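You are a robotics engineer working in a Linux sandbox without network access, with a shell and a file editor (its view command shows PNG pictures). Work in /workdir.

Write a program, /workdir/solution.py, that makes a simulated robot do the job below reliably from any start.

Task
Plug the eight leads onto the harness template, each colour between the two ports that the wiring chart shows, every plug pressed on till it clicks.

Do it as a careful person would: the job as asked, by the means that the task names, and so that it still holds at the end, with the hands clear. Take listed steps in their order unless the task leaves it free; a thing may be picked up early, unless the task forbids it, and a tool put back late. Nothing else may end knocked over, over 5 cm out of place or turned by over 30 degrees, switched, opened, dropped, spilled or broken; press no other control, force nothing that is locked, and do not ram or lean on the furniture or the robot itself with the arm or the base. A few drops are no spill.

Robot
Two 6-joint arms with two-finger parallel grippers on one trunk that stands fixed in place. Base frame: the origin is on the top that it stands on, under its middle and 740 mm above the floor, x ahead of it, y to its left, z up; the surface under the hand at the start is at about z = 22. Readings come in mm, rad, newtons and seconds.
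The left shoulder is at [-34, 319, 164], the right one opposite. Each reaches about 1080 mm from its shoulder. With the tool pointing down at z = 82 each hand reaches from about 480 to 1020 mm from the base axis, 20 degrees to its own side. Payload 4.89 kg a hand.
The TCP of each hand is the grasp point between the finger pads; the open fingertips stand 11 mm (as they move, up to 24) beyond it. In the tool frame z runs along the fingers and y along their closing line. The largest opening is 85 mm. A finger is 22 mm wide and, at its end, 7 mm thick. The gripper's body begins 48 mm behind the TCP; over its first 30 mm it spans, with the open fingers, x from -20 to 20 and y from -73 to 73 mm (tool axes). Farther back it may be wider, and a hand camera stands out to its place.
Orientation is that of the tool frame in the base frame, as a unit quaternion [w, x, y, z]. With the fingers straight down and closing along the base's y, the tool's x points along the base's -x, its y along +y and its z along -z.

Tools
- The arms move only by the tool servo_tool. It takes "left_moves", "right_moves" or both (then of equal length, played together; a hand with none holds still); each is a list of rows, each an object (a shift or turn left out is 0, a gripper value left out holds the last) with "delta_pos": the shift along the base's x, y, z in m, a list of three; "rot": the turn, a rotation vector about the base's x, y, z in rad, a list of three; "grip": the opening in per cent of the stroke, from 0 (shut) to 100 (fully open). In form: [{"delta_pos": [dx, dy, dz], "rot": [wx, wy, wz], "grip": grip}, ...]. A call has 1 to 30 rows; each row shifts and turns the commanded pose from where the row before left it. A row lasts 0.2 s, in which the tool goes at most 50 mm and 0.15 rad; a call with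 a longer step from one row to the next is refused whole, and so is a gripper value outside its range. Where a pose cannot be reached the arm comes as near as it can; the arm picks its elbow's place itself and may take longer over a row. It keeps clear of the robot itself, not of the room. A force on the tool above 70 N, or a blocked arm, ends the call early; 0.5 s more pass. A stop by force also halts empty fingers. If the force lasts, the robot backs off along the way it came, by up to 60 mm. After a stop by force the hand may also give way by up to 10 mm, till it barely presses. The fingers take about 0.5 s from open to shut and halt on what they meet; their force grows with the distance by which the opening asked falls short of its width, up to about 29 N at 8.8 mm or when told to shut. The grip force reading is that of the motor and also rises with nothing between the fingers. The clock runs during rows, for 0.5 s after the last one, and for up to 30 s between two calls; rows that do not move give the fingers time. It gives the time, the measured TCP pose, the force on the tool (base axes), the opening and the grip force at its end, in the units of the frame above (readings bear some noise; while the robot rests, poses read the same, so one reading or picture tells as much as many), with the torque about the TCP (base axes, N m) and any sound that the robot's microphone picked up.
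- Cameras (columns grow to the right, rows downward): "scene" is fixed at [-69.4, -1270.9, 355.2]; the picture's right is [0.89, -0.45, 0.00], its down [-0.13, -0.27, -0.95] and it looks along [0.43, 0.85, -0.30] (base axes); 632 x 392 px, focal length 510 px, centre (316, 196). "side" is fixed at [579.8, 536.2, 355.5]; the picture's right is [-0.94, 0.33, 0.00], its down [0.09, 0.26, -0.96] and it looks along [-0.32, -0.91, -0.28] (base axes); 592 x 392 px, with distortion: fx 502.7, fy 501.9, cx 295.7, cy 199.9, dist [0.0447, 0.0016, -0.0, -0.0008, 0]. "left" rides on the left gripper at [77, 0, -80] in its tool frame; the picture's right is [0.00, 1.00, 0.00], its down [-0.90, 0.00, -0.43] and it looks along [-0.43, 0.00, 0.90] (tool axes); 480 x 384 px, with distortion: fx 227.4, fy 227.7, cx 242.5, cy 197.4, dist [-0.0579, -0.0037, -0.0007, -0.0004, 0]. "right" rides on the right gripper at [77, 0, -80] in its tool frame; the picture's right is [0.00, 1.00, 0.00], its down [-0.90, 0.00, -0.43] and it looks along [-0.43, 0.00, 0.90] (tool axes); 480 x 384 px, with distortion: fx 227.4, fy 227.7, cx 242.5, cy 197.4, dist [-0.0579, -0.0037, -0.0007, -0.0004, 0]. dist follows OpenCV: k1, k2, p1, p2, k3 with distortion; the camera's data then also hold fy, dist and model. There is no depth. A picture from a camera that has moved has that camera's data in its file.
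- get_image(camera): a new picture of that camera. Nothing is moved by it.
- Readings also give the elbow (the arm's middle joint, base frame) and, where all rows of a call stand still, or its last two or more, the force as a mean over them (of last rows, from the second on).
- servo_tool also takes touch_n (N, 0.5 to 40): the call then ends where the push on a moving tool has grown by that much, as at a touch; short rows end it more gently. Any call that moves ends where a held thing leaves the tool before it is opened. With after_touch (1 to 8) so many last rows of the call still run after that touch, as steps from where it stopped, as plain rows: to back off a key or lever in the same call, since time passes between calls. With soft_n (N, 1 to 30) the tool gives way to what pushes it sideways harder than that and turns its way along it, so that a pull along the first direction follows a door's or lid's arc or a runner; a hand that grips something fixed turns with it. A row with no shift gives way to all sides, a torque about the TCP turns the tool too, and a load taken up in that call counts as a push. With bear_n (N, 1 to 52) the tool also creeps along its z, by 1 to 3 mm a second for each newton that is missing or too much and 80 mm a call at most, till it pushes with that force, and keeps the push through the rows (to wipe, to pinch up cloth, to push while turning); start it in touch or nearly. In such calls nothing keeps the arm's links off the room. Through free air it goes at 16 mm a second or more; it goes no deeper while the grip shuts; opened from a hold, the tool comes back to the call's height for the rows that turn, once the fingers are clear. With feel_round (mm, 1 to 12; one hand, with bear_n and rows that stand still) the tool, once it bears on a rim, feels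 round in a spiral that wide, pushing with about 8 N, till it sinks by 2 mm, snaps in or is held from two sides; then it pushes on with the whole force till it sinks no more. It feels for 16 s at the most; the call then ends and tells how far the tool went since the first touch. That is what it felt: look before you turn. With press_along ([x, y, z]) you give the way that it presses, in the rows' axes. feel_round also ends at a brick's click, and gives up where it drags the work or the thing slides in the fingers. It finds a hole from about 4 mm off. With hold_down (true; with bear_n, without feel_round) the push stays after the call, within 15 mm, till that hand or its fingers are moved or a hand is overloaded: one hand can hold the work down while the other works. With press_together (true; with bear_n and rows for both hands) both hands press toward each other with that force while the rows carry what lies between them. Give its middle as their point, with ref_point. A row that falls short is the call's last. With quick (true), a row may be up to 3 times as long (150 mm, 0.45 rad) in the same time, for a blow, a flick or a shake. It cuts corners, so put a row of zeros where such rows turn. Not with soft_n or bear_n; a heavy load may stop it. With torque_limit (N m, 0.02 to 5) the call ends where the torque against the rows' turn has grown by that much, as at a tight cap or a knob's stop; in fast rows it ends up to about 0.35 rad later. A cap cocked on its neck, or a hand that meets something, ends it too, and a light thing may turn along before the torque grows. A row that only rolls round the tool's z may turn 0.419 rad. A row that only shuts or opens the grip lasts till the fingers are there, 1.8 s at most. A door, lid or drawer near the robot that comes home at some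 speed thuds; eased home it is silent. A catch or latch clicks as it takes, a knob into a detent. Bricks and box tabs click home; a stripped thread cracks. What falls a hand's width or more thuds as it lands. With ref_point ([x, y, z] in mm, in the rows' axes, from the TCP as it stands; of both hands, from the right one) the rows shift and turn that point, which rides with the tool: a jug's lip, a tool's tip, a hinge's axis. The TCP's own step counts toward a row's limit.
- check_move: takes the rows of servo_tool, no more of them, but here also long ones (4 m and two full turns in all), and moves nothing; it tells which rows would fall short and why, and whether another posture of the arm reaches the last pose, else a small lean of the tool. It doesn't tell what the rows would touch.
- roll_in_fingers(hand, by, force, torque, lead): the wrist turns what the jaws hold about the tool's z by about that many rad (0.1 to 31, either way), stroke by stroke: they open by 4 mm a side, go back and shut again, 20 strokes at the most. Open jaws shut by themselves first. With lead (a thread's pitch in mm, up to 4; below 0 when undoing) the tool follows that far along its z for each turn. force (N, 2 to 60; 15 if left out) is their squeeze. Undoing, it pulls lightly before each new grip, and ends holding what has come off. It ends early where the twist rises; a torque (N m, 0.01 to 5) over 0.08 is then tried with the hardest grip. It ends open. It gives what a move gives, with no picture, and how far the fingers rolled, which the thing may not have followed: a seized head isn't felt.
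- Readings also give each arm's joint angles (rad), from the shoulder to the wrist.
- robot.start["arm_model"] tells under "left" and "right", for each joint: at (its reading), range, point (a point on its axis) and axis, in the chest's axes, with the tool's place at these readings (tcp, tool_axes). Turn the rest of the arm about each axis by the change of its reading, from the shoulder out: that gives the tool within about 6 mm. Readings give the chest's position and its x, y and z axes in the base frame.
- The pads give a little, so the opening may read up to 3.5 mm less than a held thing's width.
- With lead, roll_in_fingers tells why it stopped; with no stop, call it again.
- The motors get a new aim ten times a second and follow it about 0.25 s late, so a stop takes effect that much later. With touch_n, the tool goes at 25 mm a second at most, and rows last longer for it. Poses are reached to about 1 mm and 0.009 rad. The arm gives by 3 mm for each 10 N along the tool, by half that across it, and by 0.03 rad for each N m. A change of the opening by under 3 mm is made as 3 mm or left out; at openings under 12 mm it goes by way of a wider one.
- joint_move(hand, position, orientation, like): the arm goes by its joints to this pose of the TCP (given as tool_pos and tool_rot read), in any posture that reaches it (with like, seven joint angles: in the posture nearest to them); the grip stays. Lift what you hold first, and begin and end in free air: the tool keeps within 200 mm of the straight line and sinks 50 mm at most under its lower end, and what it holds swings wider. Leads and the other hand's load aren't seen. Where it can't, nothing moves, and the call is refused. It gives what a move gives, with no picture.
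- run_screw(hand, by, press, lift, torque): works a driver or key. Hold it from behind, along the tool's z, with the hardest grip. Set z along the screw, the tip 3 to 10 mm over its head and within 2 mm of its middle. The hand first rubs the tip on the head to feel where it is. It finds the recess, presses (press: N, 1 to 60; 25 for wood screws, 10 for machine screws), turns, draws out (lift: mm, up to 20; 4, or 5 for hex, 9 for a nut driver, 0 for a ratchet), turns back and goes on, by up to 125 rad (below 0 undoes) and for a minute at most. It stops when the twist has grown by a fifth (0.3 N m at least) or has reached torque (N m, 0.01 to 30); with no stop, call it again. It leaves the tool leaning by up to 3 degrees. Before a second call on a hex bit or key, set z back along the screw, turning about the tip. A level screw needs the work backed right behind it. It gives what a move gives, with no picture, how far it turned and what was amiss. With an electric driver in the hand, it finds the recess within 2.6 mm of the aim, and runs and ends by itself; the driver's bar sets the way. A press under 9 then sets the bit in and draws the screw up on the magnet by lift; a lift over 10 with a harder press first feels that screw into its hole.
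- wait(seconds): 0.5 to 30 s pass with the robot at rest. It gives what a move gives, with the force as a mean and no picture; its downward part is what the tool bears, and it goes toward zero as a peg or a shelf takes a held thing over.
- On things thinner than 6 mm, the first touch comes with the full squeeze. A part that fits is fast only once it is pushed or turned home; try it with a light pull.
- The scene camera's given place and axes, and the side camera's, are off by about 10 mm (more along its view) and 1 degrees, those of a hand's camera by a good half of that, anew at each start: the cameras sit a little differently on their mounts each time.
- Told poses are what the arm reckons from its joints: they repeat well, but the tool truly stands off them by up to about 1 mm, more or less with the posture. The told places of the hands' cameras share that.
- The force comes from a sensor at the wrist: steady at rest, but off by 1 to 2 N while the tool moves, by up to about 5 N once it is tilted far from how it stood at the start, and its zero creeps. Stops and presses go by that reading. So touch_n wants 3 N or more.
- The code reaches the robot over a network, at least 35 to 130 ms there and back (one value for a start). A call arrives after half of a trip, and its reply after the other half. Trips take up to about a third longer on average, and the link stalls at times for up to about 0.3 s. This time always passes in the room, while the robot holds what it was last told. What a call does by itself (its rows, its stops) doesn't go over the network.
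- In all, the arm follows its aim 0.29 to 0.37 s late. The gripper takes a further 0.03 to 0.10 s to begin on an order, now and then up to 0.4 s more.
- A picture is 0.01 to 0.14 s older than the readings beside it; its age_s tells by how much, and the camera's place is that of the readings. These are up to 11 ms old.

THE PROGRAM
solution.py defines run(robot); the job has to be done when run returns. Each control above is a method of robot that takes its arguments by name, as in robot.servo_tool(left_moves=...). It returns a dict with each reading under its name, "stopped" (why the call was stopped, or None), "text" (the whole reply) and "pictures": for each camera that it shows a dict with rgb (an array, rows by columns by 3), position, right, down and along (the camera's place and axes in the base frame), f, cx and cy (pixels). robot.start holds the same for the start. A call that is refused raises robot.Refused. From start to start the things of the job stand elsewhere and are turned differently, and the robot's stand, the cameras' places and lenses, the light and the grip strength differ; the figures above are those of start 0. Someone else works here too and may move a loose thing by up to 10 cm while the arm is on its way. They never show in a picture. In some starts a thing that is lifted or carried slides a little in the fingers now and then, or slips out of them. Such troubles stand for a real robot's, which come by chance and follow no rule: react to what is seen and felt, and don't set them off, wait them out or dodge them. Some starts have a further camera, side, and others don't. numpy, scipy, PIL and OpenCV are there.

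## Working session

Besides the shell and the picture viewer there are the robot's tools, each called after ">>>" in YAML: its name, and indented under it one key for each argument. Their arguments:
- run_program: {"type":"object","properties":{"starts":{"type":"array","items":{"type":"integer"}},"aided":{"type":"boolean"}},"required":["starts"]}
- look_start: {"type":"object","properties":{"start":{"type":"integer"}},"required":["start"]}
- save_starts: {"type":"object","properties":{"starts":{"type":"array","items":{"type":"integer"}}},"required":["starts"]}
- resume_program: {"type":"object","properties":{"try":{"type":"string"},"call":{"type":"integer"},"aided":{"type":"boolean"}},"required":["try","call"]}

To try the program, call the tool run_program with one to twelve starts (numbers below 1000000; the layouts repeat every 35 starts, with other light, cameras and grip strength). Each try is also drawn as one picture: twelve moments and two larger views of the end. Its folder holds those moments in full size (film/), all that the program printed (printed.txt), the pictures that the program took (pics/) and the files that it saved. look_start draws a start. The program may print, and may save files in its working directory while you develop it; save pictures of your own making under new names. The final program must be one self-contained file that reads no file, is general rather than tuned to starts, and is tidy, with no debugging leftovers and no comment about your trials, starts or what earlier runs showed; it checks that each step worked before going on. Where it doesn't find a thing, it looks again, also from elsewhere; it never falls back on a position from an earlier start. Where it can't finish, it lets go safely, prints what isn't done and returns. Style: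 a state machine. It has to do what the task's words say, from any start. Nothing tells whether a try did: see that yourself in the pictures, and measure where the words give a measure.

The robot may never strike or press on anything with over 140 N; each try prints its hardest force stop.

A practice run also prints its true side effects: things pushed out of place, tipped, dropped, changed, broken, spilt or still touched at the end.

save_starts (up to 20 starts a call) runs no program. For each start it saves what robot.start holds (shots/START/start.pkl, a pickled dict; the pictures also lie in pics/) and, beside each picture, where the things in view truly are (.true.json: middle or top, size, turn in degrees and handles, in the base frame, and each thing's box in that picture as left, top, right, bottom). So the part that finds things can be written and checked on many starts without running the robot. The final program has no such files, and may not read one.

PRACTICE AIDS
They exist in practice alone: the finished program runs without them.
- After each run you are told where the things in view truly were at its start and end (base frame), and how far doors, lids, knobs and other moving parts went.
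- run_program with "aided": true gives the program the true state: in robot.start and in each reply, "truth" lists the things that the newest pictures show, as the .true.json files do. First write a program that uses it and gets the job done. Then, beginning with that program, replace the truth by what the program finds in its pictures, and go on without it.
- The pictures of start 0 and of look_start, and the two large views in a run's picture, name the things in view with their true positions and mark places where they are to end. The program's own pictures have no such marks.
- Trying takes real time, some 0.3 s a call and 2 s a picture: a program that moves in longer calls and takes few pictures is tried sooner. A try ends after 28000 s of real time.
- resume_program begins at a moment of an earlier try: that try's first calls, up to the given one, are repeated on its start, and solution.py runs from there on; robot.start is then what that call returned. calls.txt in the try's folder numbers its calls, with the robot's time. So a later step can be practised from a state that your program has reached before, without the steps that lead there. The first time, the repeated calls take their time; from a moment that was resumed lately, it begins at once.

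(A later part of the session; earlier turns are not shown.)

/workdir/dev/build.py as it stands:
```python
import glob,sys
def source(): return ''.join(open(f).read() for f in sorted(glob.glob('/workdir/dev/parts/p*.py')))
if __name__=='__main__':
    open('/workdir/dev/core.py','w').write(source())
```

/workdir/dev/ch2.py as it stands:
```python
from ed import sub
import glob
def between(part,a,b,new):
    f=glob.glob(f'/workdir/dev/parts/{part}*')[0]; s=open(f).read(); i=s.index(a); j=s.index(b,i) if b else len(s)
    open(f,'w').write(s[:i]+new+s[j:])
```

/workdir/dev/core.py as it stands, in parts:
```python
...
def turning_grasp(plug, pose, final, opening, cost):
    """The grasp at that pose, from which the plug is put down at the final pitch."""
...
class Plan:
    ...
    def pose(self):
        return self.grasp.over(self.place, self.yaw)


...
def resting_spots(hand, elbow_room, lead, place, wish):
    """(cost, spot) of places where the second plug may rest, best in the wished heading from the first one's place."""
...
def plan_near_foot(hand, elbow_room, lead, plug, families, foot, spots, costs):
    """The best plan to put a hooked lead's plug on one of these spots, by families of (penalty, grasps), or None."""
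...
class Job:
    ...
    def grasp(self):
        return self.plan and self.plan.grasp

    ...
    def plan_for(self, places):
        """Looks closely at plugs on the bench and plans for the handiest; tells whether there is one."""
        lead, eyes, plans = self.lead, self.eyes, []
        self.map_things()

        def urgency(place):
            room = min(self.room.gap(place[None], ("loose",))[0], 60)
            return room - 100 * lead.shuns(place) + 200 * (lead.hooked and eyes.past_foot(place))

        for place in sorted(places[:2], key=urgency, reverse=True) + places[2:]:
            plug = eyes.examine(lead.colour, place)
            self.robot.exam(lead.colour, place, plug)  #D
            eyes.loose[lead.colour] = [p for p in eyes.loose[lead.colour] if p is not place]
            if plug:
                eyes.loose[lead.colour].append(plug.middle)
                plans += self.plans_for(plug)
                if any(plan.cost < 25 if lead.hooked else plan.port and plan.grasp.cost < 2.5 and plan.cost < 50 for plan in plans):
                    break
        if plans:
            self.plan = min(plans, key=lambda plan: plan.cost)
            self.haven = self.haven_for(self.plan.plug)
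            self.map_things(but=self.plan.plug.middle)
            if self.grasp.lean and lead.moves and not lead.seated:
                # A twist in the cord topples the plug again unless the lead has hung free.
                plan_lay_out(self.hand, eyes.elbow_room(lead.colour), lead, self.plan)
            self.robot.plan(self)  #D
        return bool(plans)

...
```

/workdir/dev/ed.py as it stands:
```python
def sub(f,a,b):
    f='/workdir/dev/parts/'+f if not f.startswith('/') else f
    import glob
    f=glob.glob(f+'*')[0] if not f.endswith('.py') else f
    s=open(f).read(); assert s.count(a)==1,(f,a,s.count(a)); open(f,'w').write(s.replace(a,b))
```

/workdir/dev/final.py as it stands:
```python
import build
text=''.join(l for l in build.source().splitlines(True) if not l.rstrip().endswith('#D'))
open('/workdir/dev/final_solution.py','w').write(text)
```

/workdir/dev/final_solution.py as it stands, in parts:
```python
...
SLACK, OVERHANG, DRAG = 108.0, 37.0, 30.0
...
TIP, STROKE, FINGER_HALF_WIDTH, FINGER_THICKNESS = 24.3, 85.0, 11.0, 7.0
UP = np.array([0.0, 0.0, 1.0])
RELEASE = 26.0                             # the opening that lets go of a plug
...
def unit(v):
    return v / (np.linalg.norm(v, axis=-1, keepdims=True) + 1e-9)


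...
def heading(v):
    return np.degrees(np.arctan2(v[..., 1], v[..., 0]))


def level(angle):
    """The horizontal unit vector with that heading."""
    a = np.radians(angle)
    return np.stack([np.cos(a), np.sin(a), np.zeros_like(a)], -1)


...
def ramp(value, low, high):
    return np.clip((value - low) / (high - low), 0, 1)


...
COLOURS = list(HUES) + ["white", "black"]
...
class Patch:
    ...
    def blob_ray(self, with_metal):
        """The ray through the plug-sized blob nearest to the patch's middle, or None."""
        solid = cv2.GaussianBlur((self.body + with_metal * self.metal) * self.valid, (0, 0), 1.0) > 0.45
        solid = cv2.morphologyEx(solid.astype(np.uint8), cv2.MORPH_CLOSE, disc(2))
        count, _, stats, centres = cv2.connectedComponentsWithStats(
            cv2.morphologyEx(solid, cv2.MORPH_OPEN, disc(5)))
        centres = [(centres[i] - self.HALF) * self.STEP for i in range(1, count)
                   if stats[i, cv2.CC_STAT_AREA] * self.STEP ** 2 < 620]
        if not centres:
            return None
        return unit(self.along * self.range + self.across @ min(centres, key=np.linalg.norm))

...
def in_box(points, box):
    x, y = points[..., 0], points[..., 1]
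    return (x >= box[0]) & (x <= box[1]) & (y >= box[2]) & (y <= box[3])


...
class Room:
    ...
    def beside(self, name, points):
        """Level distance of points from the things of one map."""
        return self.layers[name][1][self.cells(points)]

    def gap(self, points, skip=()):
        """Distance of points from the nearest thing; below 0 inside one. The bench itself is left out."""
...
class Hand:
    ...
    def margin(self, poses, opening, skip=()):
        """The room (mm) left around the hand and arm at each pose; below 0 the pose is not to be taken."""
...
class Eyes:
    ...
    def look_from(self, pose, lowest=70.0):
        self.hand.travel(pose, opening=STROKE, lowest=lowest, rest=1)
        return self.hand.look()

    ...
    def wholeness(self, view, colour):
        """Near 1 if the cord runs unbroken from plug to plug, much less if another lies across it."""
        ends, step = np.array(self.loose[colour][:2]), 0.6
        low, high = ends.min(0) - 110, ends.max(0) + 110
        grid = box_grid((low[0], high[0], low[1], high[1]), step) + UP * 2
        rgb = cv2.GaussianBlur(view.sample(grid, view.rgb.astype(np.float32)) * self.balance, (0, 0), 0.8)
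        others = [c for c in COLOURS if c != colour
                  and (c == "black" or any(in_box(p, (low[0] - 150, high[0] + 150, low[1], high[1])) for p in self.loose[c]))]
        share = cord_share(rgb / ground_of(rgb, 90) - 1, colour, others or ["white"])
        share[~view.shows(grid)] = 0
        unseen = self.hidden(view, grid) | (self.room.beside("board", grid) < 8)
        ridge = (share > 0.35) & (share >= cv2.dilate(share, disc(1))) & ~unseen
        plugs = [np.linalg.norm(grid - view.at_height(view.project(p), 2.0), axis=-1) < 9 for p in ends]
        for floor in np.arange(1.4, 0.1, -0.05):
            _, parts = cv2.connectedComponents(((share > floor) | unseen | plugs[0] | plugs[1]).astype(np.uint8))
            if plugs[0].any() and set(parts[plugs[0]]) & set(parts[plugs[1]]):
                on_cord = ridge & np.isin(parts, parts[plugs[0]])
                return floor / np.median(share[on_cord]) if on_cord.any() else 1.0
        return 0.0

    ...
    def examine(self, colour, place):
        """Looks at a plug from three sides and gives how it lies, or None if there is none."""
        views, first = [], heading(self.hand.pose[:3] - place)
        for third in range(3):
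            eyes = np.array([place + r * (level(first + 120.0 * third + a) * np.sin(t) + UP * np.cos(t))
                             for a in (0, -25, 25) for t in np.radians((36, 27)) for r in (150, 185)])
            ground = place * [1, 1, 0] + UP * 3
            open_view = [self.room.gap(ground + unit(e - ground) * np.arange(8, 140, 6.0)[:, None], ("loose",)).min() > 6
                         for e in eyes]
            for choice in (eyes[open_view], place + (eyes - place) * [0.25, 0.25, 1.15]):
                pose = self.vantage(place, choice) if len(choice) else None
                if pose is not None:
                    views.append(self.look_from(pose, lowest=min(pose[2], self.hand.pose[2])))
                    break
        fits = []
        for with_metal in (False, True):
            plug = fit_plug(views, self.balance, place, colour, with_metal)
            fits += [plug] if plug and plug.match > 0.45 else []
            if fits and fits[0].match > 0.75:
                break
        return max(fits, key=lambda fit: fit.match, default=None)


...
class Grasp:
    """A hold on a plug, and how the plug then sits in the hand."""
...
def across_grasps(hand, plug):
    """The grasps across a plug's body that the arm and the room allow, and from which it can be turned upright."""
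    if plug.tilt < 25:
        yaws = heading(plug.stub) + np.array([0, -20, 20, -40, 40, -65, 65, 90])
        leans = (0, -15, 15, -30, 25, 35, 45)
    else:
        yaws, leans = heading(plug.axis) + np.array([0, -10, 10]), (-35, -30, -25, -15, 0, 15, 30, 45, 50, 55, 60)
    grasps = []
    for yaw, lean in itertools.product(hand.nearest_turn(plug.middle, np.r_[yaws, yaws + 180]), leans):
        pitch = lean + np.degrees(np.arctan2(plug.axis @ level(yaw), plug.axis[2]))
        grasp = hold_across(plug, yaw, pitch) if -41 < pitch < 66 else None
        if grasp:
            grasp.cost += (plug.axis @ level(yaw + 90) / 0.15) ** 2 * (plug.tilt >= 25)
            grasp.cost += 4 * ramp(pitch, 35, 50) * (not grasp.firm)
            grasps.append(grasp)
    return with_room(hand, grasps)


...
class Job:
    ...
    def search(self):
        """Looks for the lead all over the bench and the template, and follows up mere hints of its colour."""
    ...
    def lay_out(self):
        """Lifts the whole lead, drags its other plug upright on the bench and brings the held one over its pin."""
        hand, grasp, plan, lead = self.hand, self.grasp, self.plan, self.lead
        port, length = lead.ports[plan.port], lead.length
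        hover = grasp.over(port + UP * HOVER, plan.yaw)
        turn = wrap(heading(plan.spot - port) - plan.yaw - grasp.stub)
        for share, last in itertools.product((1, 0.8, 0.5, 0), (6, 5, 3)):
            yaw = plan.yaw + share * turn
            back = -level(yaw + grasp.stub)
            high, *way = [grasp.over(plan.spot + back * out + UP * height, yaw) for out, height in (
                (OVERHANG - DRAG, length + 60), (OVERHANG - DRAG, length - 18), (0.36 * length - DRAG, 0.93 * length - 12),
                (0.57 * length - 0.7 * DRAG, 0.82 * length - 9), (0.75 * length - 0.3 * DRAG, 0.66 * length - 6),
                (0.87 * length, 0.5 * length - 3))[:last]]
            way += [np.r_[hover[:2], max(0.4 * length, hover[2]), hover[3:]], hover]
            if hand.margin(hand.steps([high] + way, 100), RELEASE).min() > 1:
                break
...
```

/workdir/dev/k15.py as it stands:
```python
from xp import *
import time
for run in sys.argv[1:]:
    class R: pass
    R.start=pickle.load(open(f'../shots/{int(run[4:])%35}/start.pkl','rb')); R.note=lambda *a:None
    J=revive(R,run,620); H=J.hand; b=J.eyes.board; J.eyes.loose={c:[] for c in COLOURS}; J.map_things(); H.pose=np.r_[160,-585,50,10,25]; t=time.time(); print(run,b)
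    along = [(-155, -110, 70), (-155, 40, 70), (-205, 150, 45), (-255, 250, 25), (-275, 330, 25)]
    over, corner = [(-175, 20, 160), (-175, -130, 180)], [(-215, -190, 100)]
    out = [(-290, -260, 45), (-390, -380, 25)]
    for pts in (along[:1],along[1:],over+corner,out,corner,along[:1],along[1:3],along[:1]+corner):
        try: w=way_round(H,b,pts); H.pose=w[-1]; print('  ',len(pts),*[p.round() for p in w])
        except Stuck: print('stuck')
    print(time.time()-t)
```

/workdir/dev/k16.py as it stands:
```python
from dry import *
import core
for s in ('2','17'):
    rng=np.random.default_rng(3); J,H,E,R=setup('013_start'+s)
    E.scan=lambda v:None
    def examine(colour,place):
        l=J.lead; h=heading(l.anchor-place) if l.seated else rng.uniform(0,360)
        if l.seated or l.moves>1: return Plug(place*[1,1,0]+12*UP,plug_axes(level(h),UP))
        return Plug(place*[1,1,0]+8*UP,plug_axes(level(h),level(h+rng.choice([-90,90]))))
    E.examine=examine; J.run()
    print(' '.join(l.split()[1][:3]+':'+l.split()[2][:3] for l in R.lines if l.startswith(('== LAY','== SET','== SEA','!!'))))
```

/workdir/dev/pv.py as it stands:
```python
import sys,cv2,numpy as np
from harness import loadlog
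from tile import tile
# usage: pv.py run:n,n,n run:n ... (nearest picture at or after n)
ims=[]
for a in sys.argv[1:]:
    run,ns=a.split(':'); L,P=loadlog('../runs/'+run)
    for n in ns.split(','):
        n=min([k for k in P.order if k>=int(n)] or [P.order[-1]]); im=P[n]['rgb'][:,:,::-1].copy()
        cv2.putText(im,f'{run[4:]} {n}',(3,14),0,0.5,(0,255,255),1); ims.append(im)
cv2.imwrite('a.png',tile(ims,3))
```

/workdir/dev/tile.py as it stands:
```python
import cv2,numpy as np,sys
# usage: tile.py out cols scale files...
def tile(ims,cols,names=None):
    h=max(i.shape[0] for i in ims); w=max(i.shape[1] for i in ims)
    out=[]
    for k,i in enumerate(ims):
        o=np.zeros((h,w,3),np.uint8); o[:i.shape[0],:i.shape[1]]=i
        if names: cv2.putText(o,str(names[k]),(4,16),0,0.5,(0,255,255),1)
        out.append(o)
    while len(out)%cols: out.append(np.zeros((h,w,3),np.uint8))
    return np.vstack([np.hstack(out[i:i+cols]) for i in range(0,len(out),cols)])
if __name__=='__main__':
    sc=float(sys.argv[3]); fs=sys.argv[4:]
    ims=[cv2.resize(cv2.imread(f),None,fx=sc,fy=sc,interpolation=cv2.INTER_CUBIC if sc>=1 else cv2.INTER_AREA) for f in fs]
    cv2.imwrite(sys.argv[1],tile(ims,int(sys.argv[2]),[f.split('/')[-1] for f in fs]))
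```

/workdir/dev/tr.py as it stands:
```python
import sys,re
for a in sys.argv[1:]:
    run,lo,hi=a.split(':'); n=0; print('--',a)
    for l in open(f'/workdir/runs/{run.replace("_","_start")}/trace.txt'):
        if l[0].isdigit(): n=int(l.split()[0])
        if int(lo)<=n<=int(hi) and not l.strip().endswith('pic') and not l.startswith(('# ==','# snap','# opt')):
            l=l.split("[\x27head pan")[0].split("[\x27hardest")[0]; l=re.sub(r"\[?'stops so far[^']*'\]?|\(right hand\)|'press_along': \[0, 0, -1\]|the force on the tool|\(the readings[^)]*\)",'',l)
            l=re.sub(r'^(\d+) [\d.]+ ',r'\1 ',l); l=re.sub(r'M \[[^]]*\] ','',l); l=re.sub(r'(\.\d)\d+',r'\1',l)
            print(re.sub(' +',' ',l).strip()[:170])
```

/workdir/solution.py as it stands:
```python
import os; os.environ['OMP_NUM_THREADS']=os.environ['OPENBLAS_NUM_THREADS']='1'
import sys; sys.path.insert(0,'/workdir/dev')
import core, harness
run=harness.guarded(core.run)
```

```bash
cd /workdir/dev; python tr.py 036_362:735:760 | cut -c1-200; grep -n 'checked\|seated\|!!' ../runs/036_start362/trace.txt | cut -c1-130 | tail -42; grep '^# \(exam white\|plan white\|stretched\|set at\)' ../runs/036_start362/trace.txt | cut -c1-190 | sed -n 3,36p
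```

```text
-- 036_362:735:760
736 5 [532.7, -164.4, 81.4] F [-0.9, -0.3, 0.2] op 85.2 0.0
738 6 [483.9, -126.6, 65.0] F [-0.3, 0.4, 0.6] op 85.2 0.1
740 7 [447.2, -255.4, 113.8] F [-1.1, 0.1, 0.7] op 85.2 0.1
# exam blue [ 428.5 -158.6 11. ] [ 428.8 -159.1 8.8] t90 top145 stub-125/47 m0.8 [(215, 90), (225, 91), (327, 90)]
# plan blue grasp [ 416.9 -150.9 3.2 -34.7 -6. ] op 30.0 beta 66.0 stub -44.3 cost 0.6 aside [258.8 -40.6 25.5 -28.5 66.1] 51.6
742 7 [415.0, -149.4, 62.5] F [-0.7, 0.4, 1.0] op 30.5 0.1
743 8 {'touch_n': 6} [415.2, -149.4, 27.1] F [-1.0, -0.3, 1.7] op 30.5 0.1
744 1 [415.2, -149.4, 27.1] F [-1.8, 0.1, 2.1] op 16.1 43.7
746 2 {'touch_n': 7} [412.8, -154.6, 66.7] F [-0.6, 0.4, 0.3] op 16.1 43.8
# setting [258.8 -40.6 25.5 -28.5 66.1] True lean 18 from (array([ 428.8, -159.1, 8.8]), array([ 397.4, -204.3, 8.8]))
747 9 {'touch_n': 7} [406.3, -150.6, 181.5] F [-1.0, -0.9, -1.3] op 16.1 43.7 stopped in row 4 : TOUCH
748 3 [402.5, -164.4, 176.6] F [-0.6, 0.2, 0.9] op 16.1 44.1
749 8 {'touch_n': 7} [345.6, -121.4, 196.6] F [-1.0, 0.3, 0.2] op 16.1 43.5 ['heard: pop']
750 8 {'touch_n': 7} [285.5, -74.1, 78.1] F [-1.3, 0.6, -1.4] op 16.1 43.6
751 3 [285.4, -74.2, 78.1] F [-1.1, 0.8, -1.3] op 16.1 44.4
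752 22 {'touch_n': 3} [273.9, -41.3, 77.2] F [-1.9, 0.7, -0.7] op 16.1 44.1
753 21 {'touch_n': 3} [264.1, -9.7, 77.3] F [-2.0, 0.8, -0.5] op 16.1 43.6
# stretched 32.0
754 9 [267.2, -21.1, 45.3] F [-2.0, 0.2, -0.6] op 16.1 43.4
755 5 {'touch_n': 3} [268.6, -20.7, 35.4] F [-2.4, 1.5, 0.2] op 16.1 44.0 stopped in row 5 : TOUCH
# set at 0.0
756 9 {'bear_n': 9, } [273.9, -24.1, 34.5] F [-8.1, 3.3, 8.7] op 16.1 44.3
758 1 [274.0, -24.1, 34.4] F [-2.1, 1.2, -0.3] op 26.4 0.0
759 3 [275.7, -24.9, 65.2] F [-2.9, 0.8, -1.1] op 26.4 0.1
760 16 [352.1, -542.5, 83.7] F [-0.4, -0.1, 1.0] op 0.0 35.4
79:# seated red preamp 9v
132:# seated red battery
174:# seated white switch n
472:# seated white neck
512:# seated black preamp out
532:# !! PICK black the fingers are empty
558:# !! PICK black the fingers are empty
600:# seated black jack
659:# seated purple volume t
734:# seated purple tone
791:# seated green volume in
828:# seated green switch out
868:# seated yellow switch m
976:# seated yellow middle
1116:# seated blue switch b
1159:# checked red preamp 9v 0.75
1163:# checked red battery 2.25
1186:# checked yellow switch m 0.55
1190:# checked yellow middle 0.65
1194:# checked green volume in 1.45
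1198:# checked green switch out 0.75
1202:# checked blue switch b None
1206:# checked purple volume t 1.15
1210:# checked purple tone 0.63
1214:# checked white switch n 1.05
1218:# checked white neck 1.75
1222:# checked black preamp out 0.95
1226:# checked black jack 0.76
1251:# !! PICK blue the cord is caught
1258:# !! SET_ASIDE blue the cord is caught
1300:# !! LAY_OUT blue the cord is caught
1336:# !! PICK blue the cord is caught
1343:# !! SET_ASIDE blue the cord is caught
1468:# seated orange preamp in
1507:# seated orange volume out
1552:# seated blue bridge
1628:# seated blue switch b
# exam white [290.9 -85.6  11. ] [290.2 -85.7   9.5] t89 top63 stub-28/17 m0.91 [(118, 89), (118, 89), (152, 90)]
# plan white grasp [ 296.9  -72.9    3.8 -117.5   -5.6] op 30.0 beta 49.57 stub 75.48 cost 2.39 aside [236.5 -81.9  22.4 -66.9  49.6] 55.4 
# stretched -11.81
# set at 1.52
# exam white [250.4 -99.6  11. ] [250.3 -99.2   8.5] t90 top97 stub7/6 m0.93 [(92, 90), (92, 90), (127, 90)]
# plan white grasp [248.5 -84.9   3.2 -82.8  -5.8] op 30.0 beta 57.77 stub 84.25 cost 1.4 aside [283.  -53.3  24.4 -77.8  57.8] 56.46 
# stretched -14.76
# set at 0.82
# exam white [292.9 -69.9  11. ] [292.7 -69.5   8.8] t89 top82 stub-8/-4 m0.92 [(100, 89), (100, 90), (117, 90)]
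# plan white grasp [294.6 -55.2   3.2 -97.6  -5.7] op 30.0 beta 49.73 stub 93.03 cost 2.39 aside [225.2 -93.5  22.6 -64.3  49.7] 57.23 
# stretched -16.69
# set at 0.71
# exam white [ 236.8 -115.9   11. ] [ 236.4 -115.9    8.7] t89 top118 stub28/-6 m0.92 [(100, 89), (137, 90), (137, 90)]
# plan white grasp [ 229.7 -103.2    3.2  -62.5   -5.7] op 30.0 beta 49.74 stub 95.29 cost 2.39 aside [ 193.7 -148.8   22.6  -60.3   49.7] 58.11 
# stretched -4.47
# set at 1.07
# exam white [ 200.4 -166.6   11. ] [ 200.6 -166.1    8.4] t90 top135 stub45/-4 m0.93 [(95, 90), (136, 90), (136, 90)]
# plan white grasp [ 190.5 -155.9    3.2  -45.2   -5.9] op 30.0 beta 49.87 stub 93.64 cost 2.39 aside [227.4 -91.8  22.8 -65.7  49.9] 57.2 
# stretched -10.02
# set at 0.86
# exam white [ 237.1 -107.    11. ] [ 237.2 -107.1    8.8] t90 top109 stub19/-4 m0.92 [(100, 90), (137, 90), (137, 90)]
# plan white grasp [232.6 -93.4   3.2 -71.3  -5.8] op 30.0 beta 49.77 stub 93.62 cost 2.39 aside [ 196.  -142.2   22.6  -61.    49.8] 57.65 
# stretched -4.6
# set at 1.16
# exam white [ 204.2 -159.1   11. ] [ 203.9 -158.9    8.2] t90 top131 stub41/-14 m0.93 [(100, 90), (142, 90), (142, 90)]
# plan white grasp [ 194.6 -148.     3.2  -49.3   -5.9] op 30.0 beta 49.86 stub 101.34 cost 2.39 aside [289.7 -65.1  22.9 192.8  49.9] 58.83 
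# stretched 6.91
# set at 0.39
# exam white [258.2 -67.9  11. ] [258.  -68.3  11.9] t0 top138 stub-49/0 m0.93 [(75, 0), (159, 90), (174, 90)]
# plan white grasp [252.5 -62.    7.3 131.  -14.5] op 30.0 beta -15.0 stub -180.0 cost 0.43 port neck yaw -134.49 astray -12.0 cost 0.54 spot None
# stretched -1.67
# set at 0.77
# stretched -5.31
# set at -0.28
```

```bash
cd /workdir/dev; python pv.py 036_start362:730,745,750,826,838,1080 && echo ok
```

```text
ok
```

View /workdir/dev/a.png

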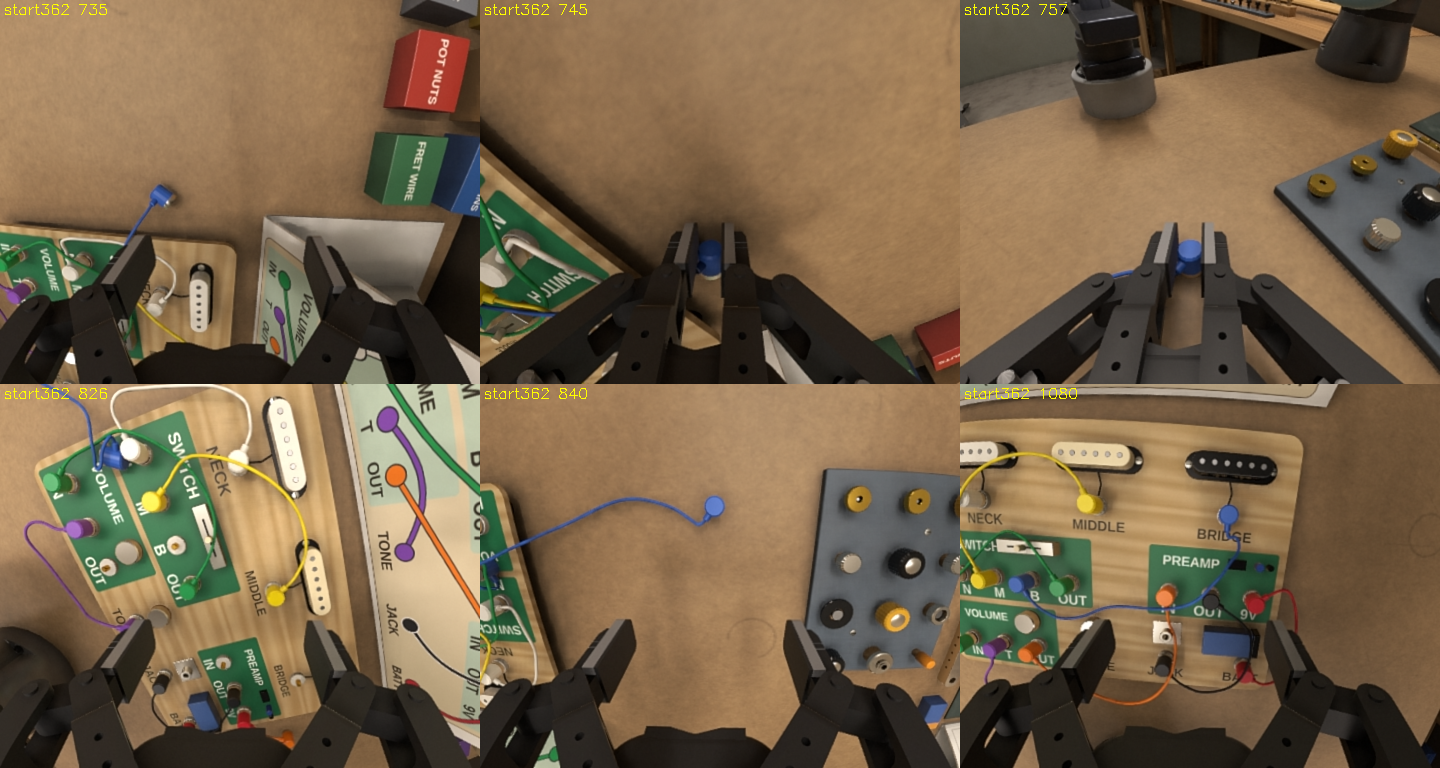

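```bash
cd /workdir/dev; python final.py; wc final_solution.py; python -m pyflakes final_solution.py 2>&1 | head; awk 'length>120 {print FILENAME": "FNR": "$0}' parts/*.py | grep -v '#D$'; cat > unused.py <<'EOF'
import ast,re,collections
s=open('final_solution.py').read(); t=ast.parse(s)
words=collections.Counter(re.findall(r'[A-Za-z_]\w*',s))
names=set()
for n in ast.walk(t):
    if isinstance(n,(ast.FunctionDef,ast.ClassDef)): names.add(n.name)
    if isinstance(n,ast.Name) and isinstance(n.ctx,ast.Store): names.add(n.id)
    if isinstance(n,ast.Attribute) and isinstance(n.ctx,ast.Store): names.add(n.attr)
    if isinstance(n,ast.alias): names.add((n.asname or n.name).split('.')[0])
print('once:',[n for n in names if words[n]==1])
for f in ast.walk(t):
    if isinstance(f,ast.FunctionDef):
        st={n.id for n in ast.walk(f) if isinstance(n,ast.Name) and isinstance(n.ctx,ast.Store)}|{a.arg for a in f.args.args}
        ld={n.id for n in ast.walk(f) if isinstance(n,ast.Name) and isinstance(n.ctx,ast.Load)}
        u=st-ld-{'_','self'}
        if u: print(f.name,u)
print([l.strip() for l in s.splitlines() if re.search(r'robot\.(?!start|servo_tool|get_image|Refused)|print\(|open\(|truth',l)])
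EOF
python unused.py; grep -n '#' final_solution.py | grep -v '# ----' | cut -c1-170
```

```text
  2247  15008 118874 final_solution.py
python3.13: No module named pyflakes
parts/p4_arm.py: 270:             near = [np.linalg.norm(poses[:, :3] - p[:3], axis=1) + np.hypot(*(poses - p)[:, 3:].T) for p in (here, goal)]
parts/p5_look.py: 190:             views += [self.look_from(p, lowest=150) for p in [p for p in poses if self.hand.margin(p, STROKE)[0] > 10][:1]]
parts/p5_look.py: 221:                   and (c == "black" or any(in_box(p, (low[0] - 150, high[0] + 150, low[1], high[1])) for p in self.loose[c]))]
parts/p5_look.py: 280:             open_view = [self.room.gap(ground + unit(e - ground) * np.arange(8, 140, 6.0)[:, None], ("loose",)).min() > 6
parts/p6_plan.py: 97:         grasps.append(Grasp(np.r_[tip, yaw, pitch], 30.0, foot, final, heading(turned[:, 0]) - yaw, (lean / 22) ** 2, 4.0, lean))
parts/p6_plan.py: 104:     for turn, (pitch, final) in itertools.product((90, -90, 65, -65, 115, -115), ((45, -35), (-30, 50), (30, -40), (-15, 60))):
parts/p6_plan.py: 108:             grasps.append(turning_grasp(plug, hold.pose, final, 30.0, abs(abs(turn) - 90) / 12 + (80 - abs(final - pitch)) / 10))
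parts/p6_plan.py: 319:     stations = [(OVERHANG - DRAG, length + 60), (OVERHANG - DRAG, length - 18), (0.36 * length - DRAG, 0.93 * length - 12),
parts/p6_plan.py: 324:     for cost, spot, share, last in sorted(((a + b + c, spot, share, last) for (a, spot), (share, b), (last, c) in options),
parts/p6_plan.py: 344:         if (room.beside("board", other + along[:, None] * level(heading(chord) + turn)) < np.minimum(0.3 * along, 30)).any():
parts/p6_plan.py: 379:     options = np.array(list(itertools.product((0, 20, 40, 60), [0], (0, 25), range(-90, 91, 15), (5, 20, 35, 45))), float)
parts/p6_plan.py: 420:     costs += 10 * ramp(np.linalg.norm((spots - plug.middle)[:, :2], axis=1), 60, 25) * (not grasp.cover or plug.tilt < 25)
parts/p6_plan.py: 453:     plan = plan_near_foot(hand, elbow_room, lead, plug, families, foot, foot + radii[..., None] * level(board[3] + turns), 0 * radii)
parts/p7_job.py: 120:                 cost = 12 * ramp(clear, 42, 0) + rest + 40 * (lead.buried + lead.hooked) + 3 * lead.setbacks + 70 * lead.lost
parts/p7_job.py: 230:                 if any(plan.cost < 25 if lead.hooked else plan.port and plan.grasp.cost < 2.5 and plan.cost < 50 for plan in plans):
parts/p7_job.py: 340:         room = np.minimum(*(hand.margin(poses + np.r_[by * level(pose[3]) + UP, 0, 0], RELEASE) for by in (0, self.grasp.tipping)))
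parts/p7_job.py: 488:         steps = [-2 * UP] * 5 + [3 * level(a) for a in (0.0, 180.0, 180.0, 0.0, 90.0, 270.0, 270.0, 90.0)] + [-1.5 * UP] * 6
once: ['lay_out', 'find_template', 'report', 'press', 'recover', 'check', 'make_room', 'search', 'locate', 'choose', 'pick', 'plug_in', 'withdraw', 'set_aside']
blobs {'count'}
['print("Not done: no lead is plugged on, as the template or the chart could not be read.")', 'print(f"Not done: {\', \'.join(missing)}." if missing else "All eight leads are plugged on.")']
20:# Template, in its own frame: origin in the middle of its top, x toward the pickups.
34:FOOT = (-106.0, -160.0, 0.0)   # the near one on the right; a cord may run behind it, under the template
38:# Plug: heights count from its mouth; the cord leaves it sideways through a stub.
43:# Lead: how much longer it is than its ports are apart, how far out its hanging end swings from the held one,
44:# how far that end is dragged to stand it up, and how far it is eased back once it has been pulled straight.
47:# Gripper.
51:RELEASE = 26.0                             # the opening that lets go of a plug
52:HOVER = 36.0                               # the height of a plug's mouth over its port before it goes on
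53:STRETCH_HEIGHT = 42.0                      # and over the bench while its cord is pulled straight
54:ARCHES = 88.0                              # the height at which the fingers pass over the cords on the template
55:PUSH, HARDEST_PUSH = 32.0, 48.0            # N: on a plug in the fingers, and on its top
56:PATIENCE, ALL_PATIENCE = 20, 70            # the setbacks after which a lead is left, and the whole job
57:PARKED = np.array([400.0, 400.0, 380.0])   # where the left hand waits
164:# Where each lead's colour lies from the bench's own in the plane of chroma().
170:# By what share a cord of each colour changes the bench's red, green and blue.
561:# The chart leans on a stand and draws the ports as the template has them. Its place is [x, y, yaw] of its foot.
619:# The mast on the trunk and the parked left arm, as rods: one end, the other end, the distance to keep.
755:        self.arches = 0.0   # how high the cords of seated plugs may stand over the template
825:        # The force reading shifts as the tool turns, so a call that feels for a touch turns by little.
1204:    mouth: np.ndarray   # from the fingertips, in tool axes; of a loose hold, the point that is set on the bench
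1205:    pitch: float        # at which the held plug is upright; of a loose hold, at which it is put down
1206:    stub: float         # the stub's heading from the yaw, at that pitch
1208:    cover: float = 0.0  # the length of the body between the pads; 0 of a loose hold
1209:    lean: float = 0.0   # of a pinch on its end, by how much the plug still leans when it is put down
1368:    ports: dict                                  # name -> place of the pin's foot
1369:    seated: dict = field(default_factory=dict)   # name -> heading of the plug's stub
1370:    side: int = 1                                # the cord is to bow left (1) or right of the way between the ports
1371:    buried: float = 0.0                          # above 0 once another cord was seen to lie across it
1372:    kinked: float = 0.0                          # the length that kinks take from it, raised when it gets taut
1373:    hooked: bool = False                         # whether the cord runs behind a foot of the template
1374:    toppled: bool = False                        # whether the plug that is to be drawn round that foot lies on its side
1375:    moves: int = 0                               # how often its next plug was set aside
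1377:    lost: int = 0                                # how often in a row none of its plugs was found
1378:    failures: list = field(default_factory=list)  # the poses of grasps that came to nothing
1379:    shunned: np.ndarray = None                   # the place of a plug by which the lead would not come free
1451:    stretch: bool = False     # whether the cord is pulled straight first
1452:    thread: bool = False      # whether the lead's other plug is drawn through under the template first
1453:    spot: np.ndarray = None   # where the lead's other plug is to rest till its turn
1454:    way: list = None          # the way on which it is set there
1730:        self.haven = None                 # near where the held plug may be put down, and a point of its cord
1731:        self.resume = State.MAKE_ROOM     # where to go on after a setback
1920:                # A twist in the cord topples the plug again unless the lead has hung free.
```

```bash
cd /workdir/dev; cp -r parts parts_036; cat > /tmp/e.py <<'EOF'
from ch2 import *
sub('p4','''            near = [np.linalg.norm(poses[:, :3] - p[:3], axis=1) + np.hypot(*(poses - p)[:, 3:].T) for p in (here, goal)]''',
'''            near = [np.linalg.norm(poses[:, :3] - p[:3], axis=1) + np.hypot(*(poses - p)[:, 3:].T)
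                    for p in (here, goal)]''')
sub('p5','''            views += [self.look_from(p, lowest=150) for p in [p for p in poses if self.hand.margin(p, STROKE)[0] > 10][:1]]''',
'''            clear = [pose for pose in poses if self.hand.margin(pose, STROKE)[0] > 10]
            if clear:
                views.append(self.look_from(clear[0], lowest=150))''')
sub('p5','''        others = [c for c in COLOURS if c != colour
                  and (c == "black" or any(in_box(p, (low[0] - 150, high[0] + 150, low[1], high[1])) for p in self.loose[c]))]''',
'''        around = low[0] - 150, high[0] + 150, low[1], high[1]
        others = [c for c in COLOURS if c != colour and (c == "black" or any(in_box(p, around) for p in self.loose[c]))]''')
sub('p5','''            ground = place * [1, 1, 0] + UP * 3
            open_view = [self.room.gap(ground + unit(e - ground) * np.arange(8, 140, 6.0)[:, None], ("loose",)).min() > 6
                         for e in eyes]''','''            ground, along = place * [1, 1, 0] + UP * 3, np.arange(8, 140, 6.0)[:, None]
            open_view = [self.room.gap(ground + unit(e - ground) * along, ("loose",)).min() > 6 for e in eyes]''')
sub('p5','''        count, _, stats, centres = cv2.connectedComponentsWithStats(
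            cv2.morphologyEx(mask''','''        _, _, stats, centres = cv2.connectedComponentsWithStats(
            cv2.morphologyEx(mask''')
sub('p6','''        grasps.append(Grasp(np.r_[tip, yaw, pitch], 30.0, foot, final, heading(turned[:, 0]) - yaw, (lean / 22) ** 2, 4.0, lean))''',
'''        grasps.append(Grasp(np.r_[tip, yaw, pitch], 30.0, foot, final, heading(turned[:, 0]) - yaw,
                            cost=(lean / 22) ** 2, cover=4.0, lean=lean))''')
sub('p6','''    grasps = []
    for turn, (pitch, final) in itertools.product((90, -90, 65, -65, 115, -115), ((45, -35), (-30, 50), (30, -40), (-15, 60))):''',
'''    grasps, pitches = [], ((45, -35), (-30, 50), (30, -40), (-15, 60))
    for turn, (pitch, final) in itertools.product((90, -90, 65, -65, 115, -115), pitches):''')
sub('p6','''            grasps.append(turning_grasp(plug, hold.pose, final, 30.0, abs(abs(turn) - 90) / 12 + (80 - abs(final - pitch)) / 10))''',
'''            cost = abs(abs(turn) - 90) / 12 + (80 - abs(final - pitch)) / 10
            grasps.append(turning_grasp(plug, hold.pose, final, 30.0, cost))''')
between('p6','    stations = [(OVERHANG - DRAG','        yaw = plan.yaw + share','''    stations = [(OVERHANG - DRAG, length + 60), (OVERHANG - DRAG, length - 18),
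                (0.36 * length - DRAG, 0.93 * length - 12), (0.57 * length - 0.7 * DRAG, 0.82 * length - 9),
                (0.75 * length - 0.3 * DRAG, 0.66 * length - 6), (0.87 * length, 0.5 * length - 3)]
    choices = itertools.product(resting_spots(hand, elbow_room, lead, plan.place, plan.yaw + grasp.stub),
                                ((1, 0), (0.8, 0.5), (0.5, 2), (0, 4)), ((6, 0), (5, 0.3), (3, 1.5)))
    options = [(a + b + c, spot, share, last) for (a, spot), (share, b), (last, c) in choices]
    for cost, spot, share, last in sorted(options, key=lambda option: option[0]):
''')
sub('p6','''        if (room.beside("board", other + along[:, None] * level(heading(chord) + turn)) < np.minimum(0.3 * along, 30)).any():''',
'''        line = other + along[:, None] * level(heading(chord) + turn)
        if (room.beside("board", line) < np.minimum(0.3 * along, 30)).any():''')
sub('p6','''    options = np.array(list(itertools.product((0, 20, 40, 60), [0], (0, 25), range(-90, 91, 15), (5, 20, 35, 45))), float)''',
'''    options = np.array([*itertools.product((0, 20, 40, 60), [0.0], (0, 25), range(-90, 91, 15), (5, 20, 35, 45))])''')
sub('p6','''    costs += 10 * ramp(np.linalg.norm((spots - plug.middle)[:, :2], axis=1), 60, 25) * (not grasp.cover or plug.tilt < 25)''',
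'''    if not grasp.cover or plug.tilt < 25:
        costs += 10 * ramp(np.linalg.norm((spots - plug.middle)[:, :2], axis=1), 60, 25)''')
sub('p6','''    plan = plan_near_foot(hand, elbow_room, lead, plug, families, foot, foot + radii[..., None] * level(board[3] + turns), 0 * radii)''',
'''    spots = foot + radii[..., None] * level(board[3] + turns)
    plan = plan_near_foot(hand, elbow_room, lead, plug, families, foot, spots, 0 * radii)''')
sub('p7','''                cost = 12 * ramp(clear, 42, 0) + rest + 40 * (lead.buried + lead.hooked) + 3 * lead.setbacks + 70 * lead.lost
''','''                cost = 12 * ramp(clear, 42, 0) + rest + 40 * (lead.buried + lead.hooked)
                cost += 3 * lead.setbacks + 70 * lead.lost
''')
sub('p7','''        for place in sorted(places[:2], key=urgency''','''        def will_do(plan):
            return plan.cost < 25 if lead.hooked else plan.port and plan.grasp.cost < 2.5 and plan.cost < 50

        for place in sorted(places[:2], key=urgency''')
sub('p7','''                if any(plan.cost < 25 if lead.hooked else plan.port and plan.grasp.cost < 2.5 and plan.cost < 50 for plan in plans):''','''                if any(map(will_do, plans)):''')
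sub('p7','''        room = np.minimum(*(hand.margin(poses + np.r_[by * level(pose[3]) + UP, 0, 0], RELEASE) for by in (0, self.grasp.tipping)))''',
'''        room = np.minimum(*(hand.margin(poses + np.r_[by * level(pose[3]) + UP, 0, 0], RELEASE)
                            for by in (0, self.grasp.tipping)))''')
sub('p7','''        steps = [-2 * UP] * 5 + [3 * level(a) for a in (0.0, 180.0, 180.0, 0.0, 90.0, 270.0, 270.0, 90.0)] + [-1.5 * UP] * 6
        with contextlib.suppress(Stuck):
            for step in steps:''','''        rocking = [3 * level(a) for a in (0.0, 180.0, 180.0, 0.0, 90.0, 270.0, 270.0, 90.0)]
        with contextlib.suppress(Stuck):
            for step in [-2 * UP] * 5 + rocking + [-1.5 * UP] * 6:''')
EOF
PYTHONPATH=$PYTHONPATH:. python /tmp/e.py; python build.py; python final.py; python unused.py; awk 'length>120' final_solution.py; (timeout 500 python dry.py 1 2 17 | cut -c1-200 &  timeout 500 python k16.py | cut -c1-120 & timeout 500 python k15.py 034_147 2>&1 | tail -8 | cut -c1-160; wait); python -c "
import final_solution as f; print(f.State, f.run)"; tail -c 300 final_solution.py
```

```text
once: ['recover', 'lay_out', 'check', 'press', 'find_template', 'plug_in', 'set_aside', 'withdraw', 'report', 'search', 'locate', 'choose', 'make_room', 'pick']
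['print("Not done: no lead is plugged on, as the template or the chart could not be read.")', 'print(f"Not done: {\', \'.join(missing)}." if missing else "All eight leads are plugged on.")']
   4 [ 216. -346.   93.   15.   35.] [ 166. -236.   68.   15.   35.] [ 116. -136.   48.   15.   35.] [ 95. -57.  48.  15.  35.]
   3 [ 196. -366.  183.   15.   35.] [ 196. -516.  203.  -15.   35.] [ 156. -576.  123.  -30.   35.]
   2 [  81. -647.   68.  -45.   35.] [ -19. -767.   73.  -45.   35.]
   1 [ 156. -576.  123.  -45.   35.]
   1 [ 216. -496.   93.  -45.   35.]
   2 [ 216. -346.   93.    0.   35.] [ 166. -236.   68.   15.   35.]
   2 [ 216. -496.   93.   30.   35.] [ 156. -576.  123.    0.   35.]
0.437302827835083
All eight leads are plugged on.
013_start2 1 cpu 21 sim 1174 aside 6 ['red', 'whi', 'bla', 'ora', 'pur', 'yel', 'gre', 'blu'] [] Counter({'4.0/58.0': 4, '4.0/66.0': 2})
All eight leads are plugged on.
013_start17 1 cpu 22 sim 1182 aside 6 ['red', 'whi', 'yel', 'bla', 'ora', 'pur', 'gre', 'blu'] [] Counter({'4.0/66.0': 2, '4.0/58.0': 2, '4.0/50.0': 2})
All eight leads are plugged on.
SET:red LAY:red SET:red LAY:red SET:whi LAY:whi SET:whi LAY:whi SET:bla LAY:bla SET:bla LAY:bla SET:ora LAY:ora SET:ora 
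All eight leads are plugged on.
SET:red LAY:red SET:red LAY:red SET:whi LAY:whi SET:whi LAY:whi SET:yel LAY:yel SET:yel LAY:yel SET:bla LAY:bla SET:bla 
<enum 'State'> <function run at 0x7f4ef062fc40>
ot self.leads:
            print("Not done: no lead is plugged on, as the template or the chart could not be read.")
        else:
            print(f"Not done: {', '.join(missing)}." if missing else "All eight leads are plugged on.")
        return State.DONE


def run(robot):
    Job(robot).run()
```

```bash
cd /workdir; cp dev/final_solution.py solution.py; cp solution.py dev/final_037.py; grep -c '#D' solution.py; grep -n 'sys\.path\|harness\b.*import\|import core' solution.py; head -18 solution.py
```

```text
0
"""Plugs the eight leads onto the harness template as the wiring chart shows.

Lengths are in mm, angles in degrees unless a name says otherwise, places in the base frame.
The right hand does the work and its camera the looking; the left hand keeps out of the way.
A pose is [x, y, z, yaw, pitch] of the point midway between the shut fingertips.
"""
import contextlib
import itertools
from dataclasses import dataclass, field
from enum import Enum, auto

import cv2
import numpy as np
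from scipy.ndimage import gaussian_filter1d, map_coordinates
from scipy.optimize import brentq, least_squares, linear_sum_assignment
from scipy.spatial.transform import Rotation

# ---------------------------------------------------------------- the things
```

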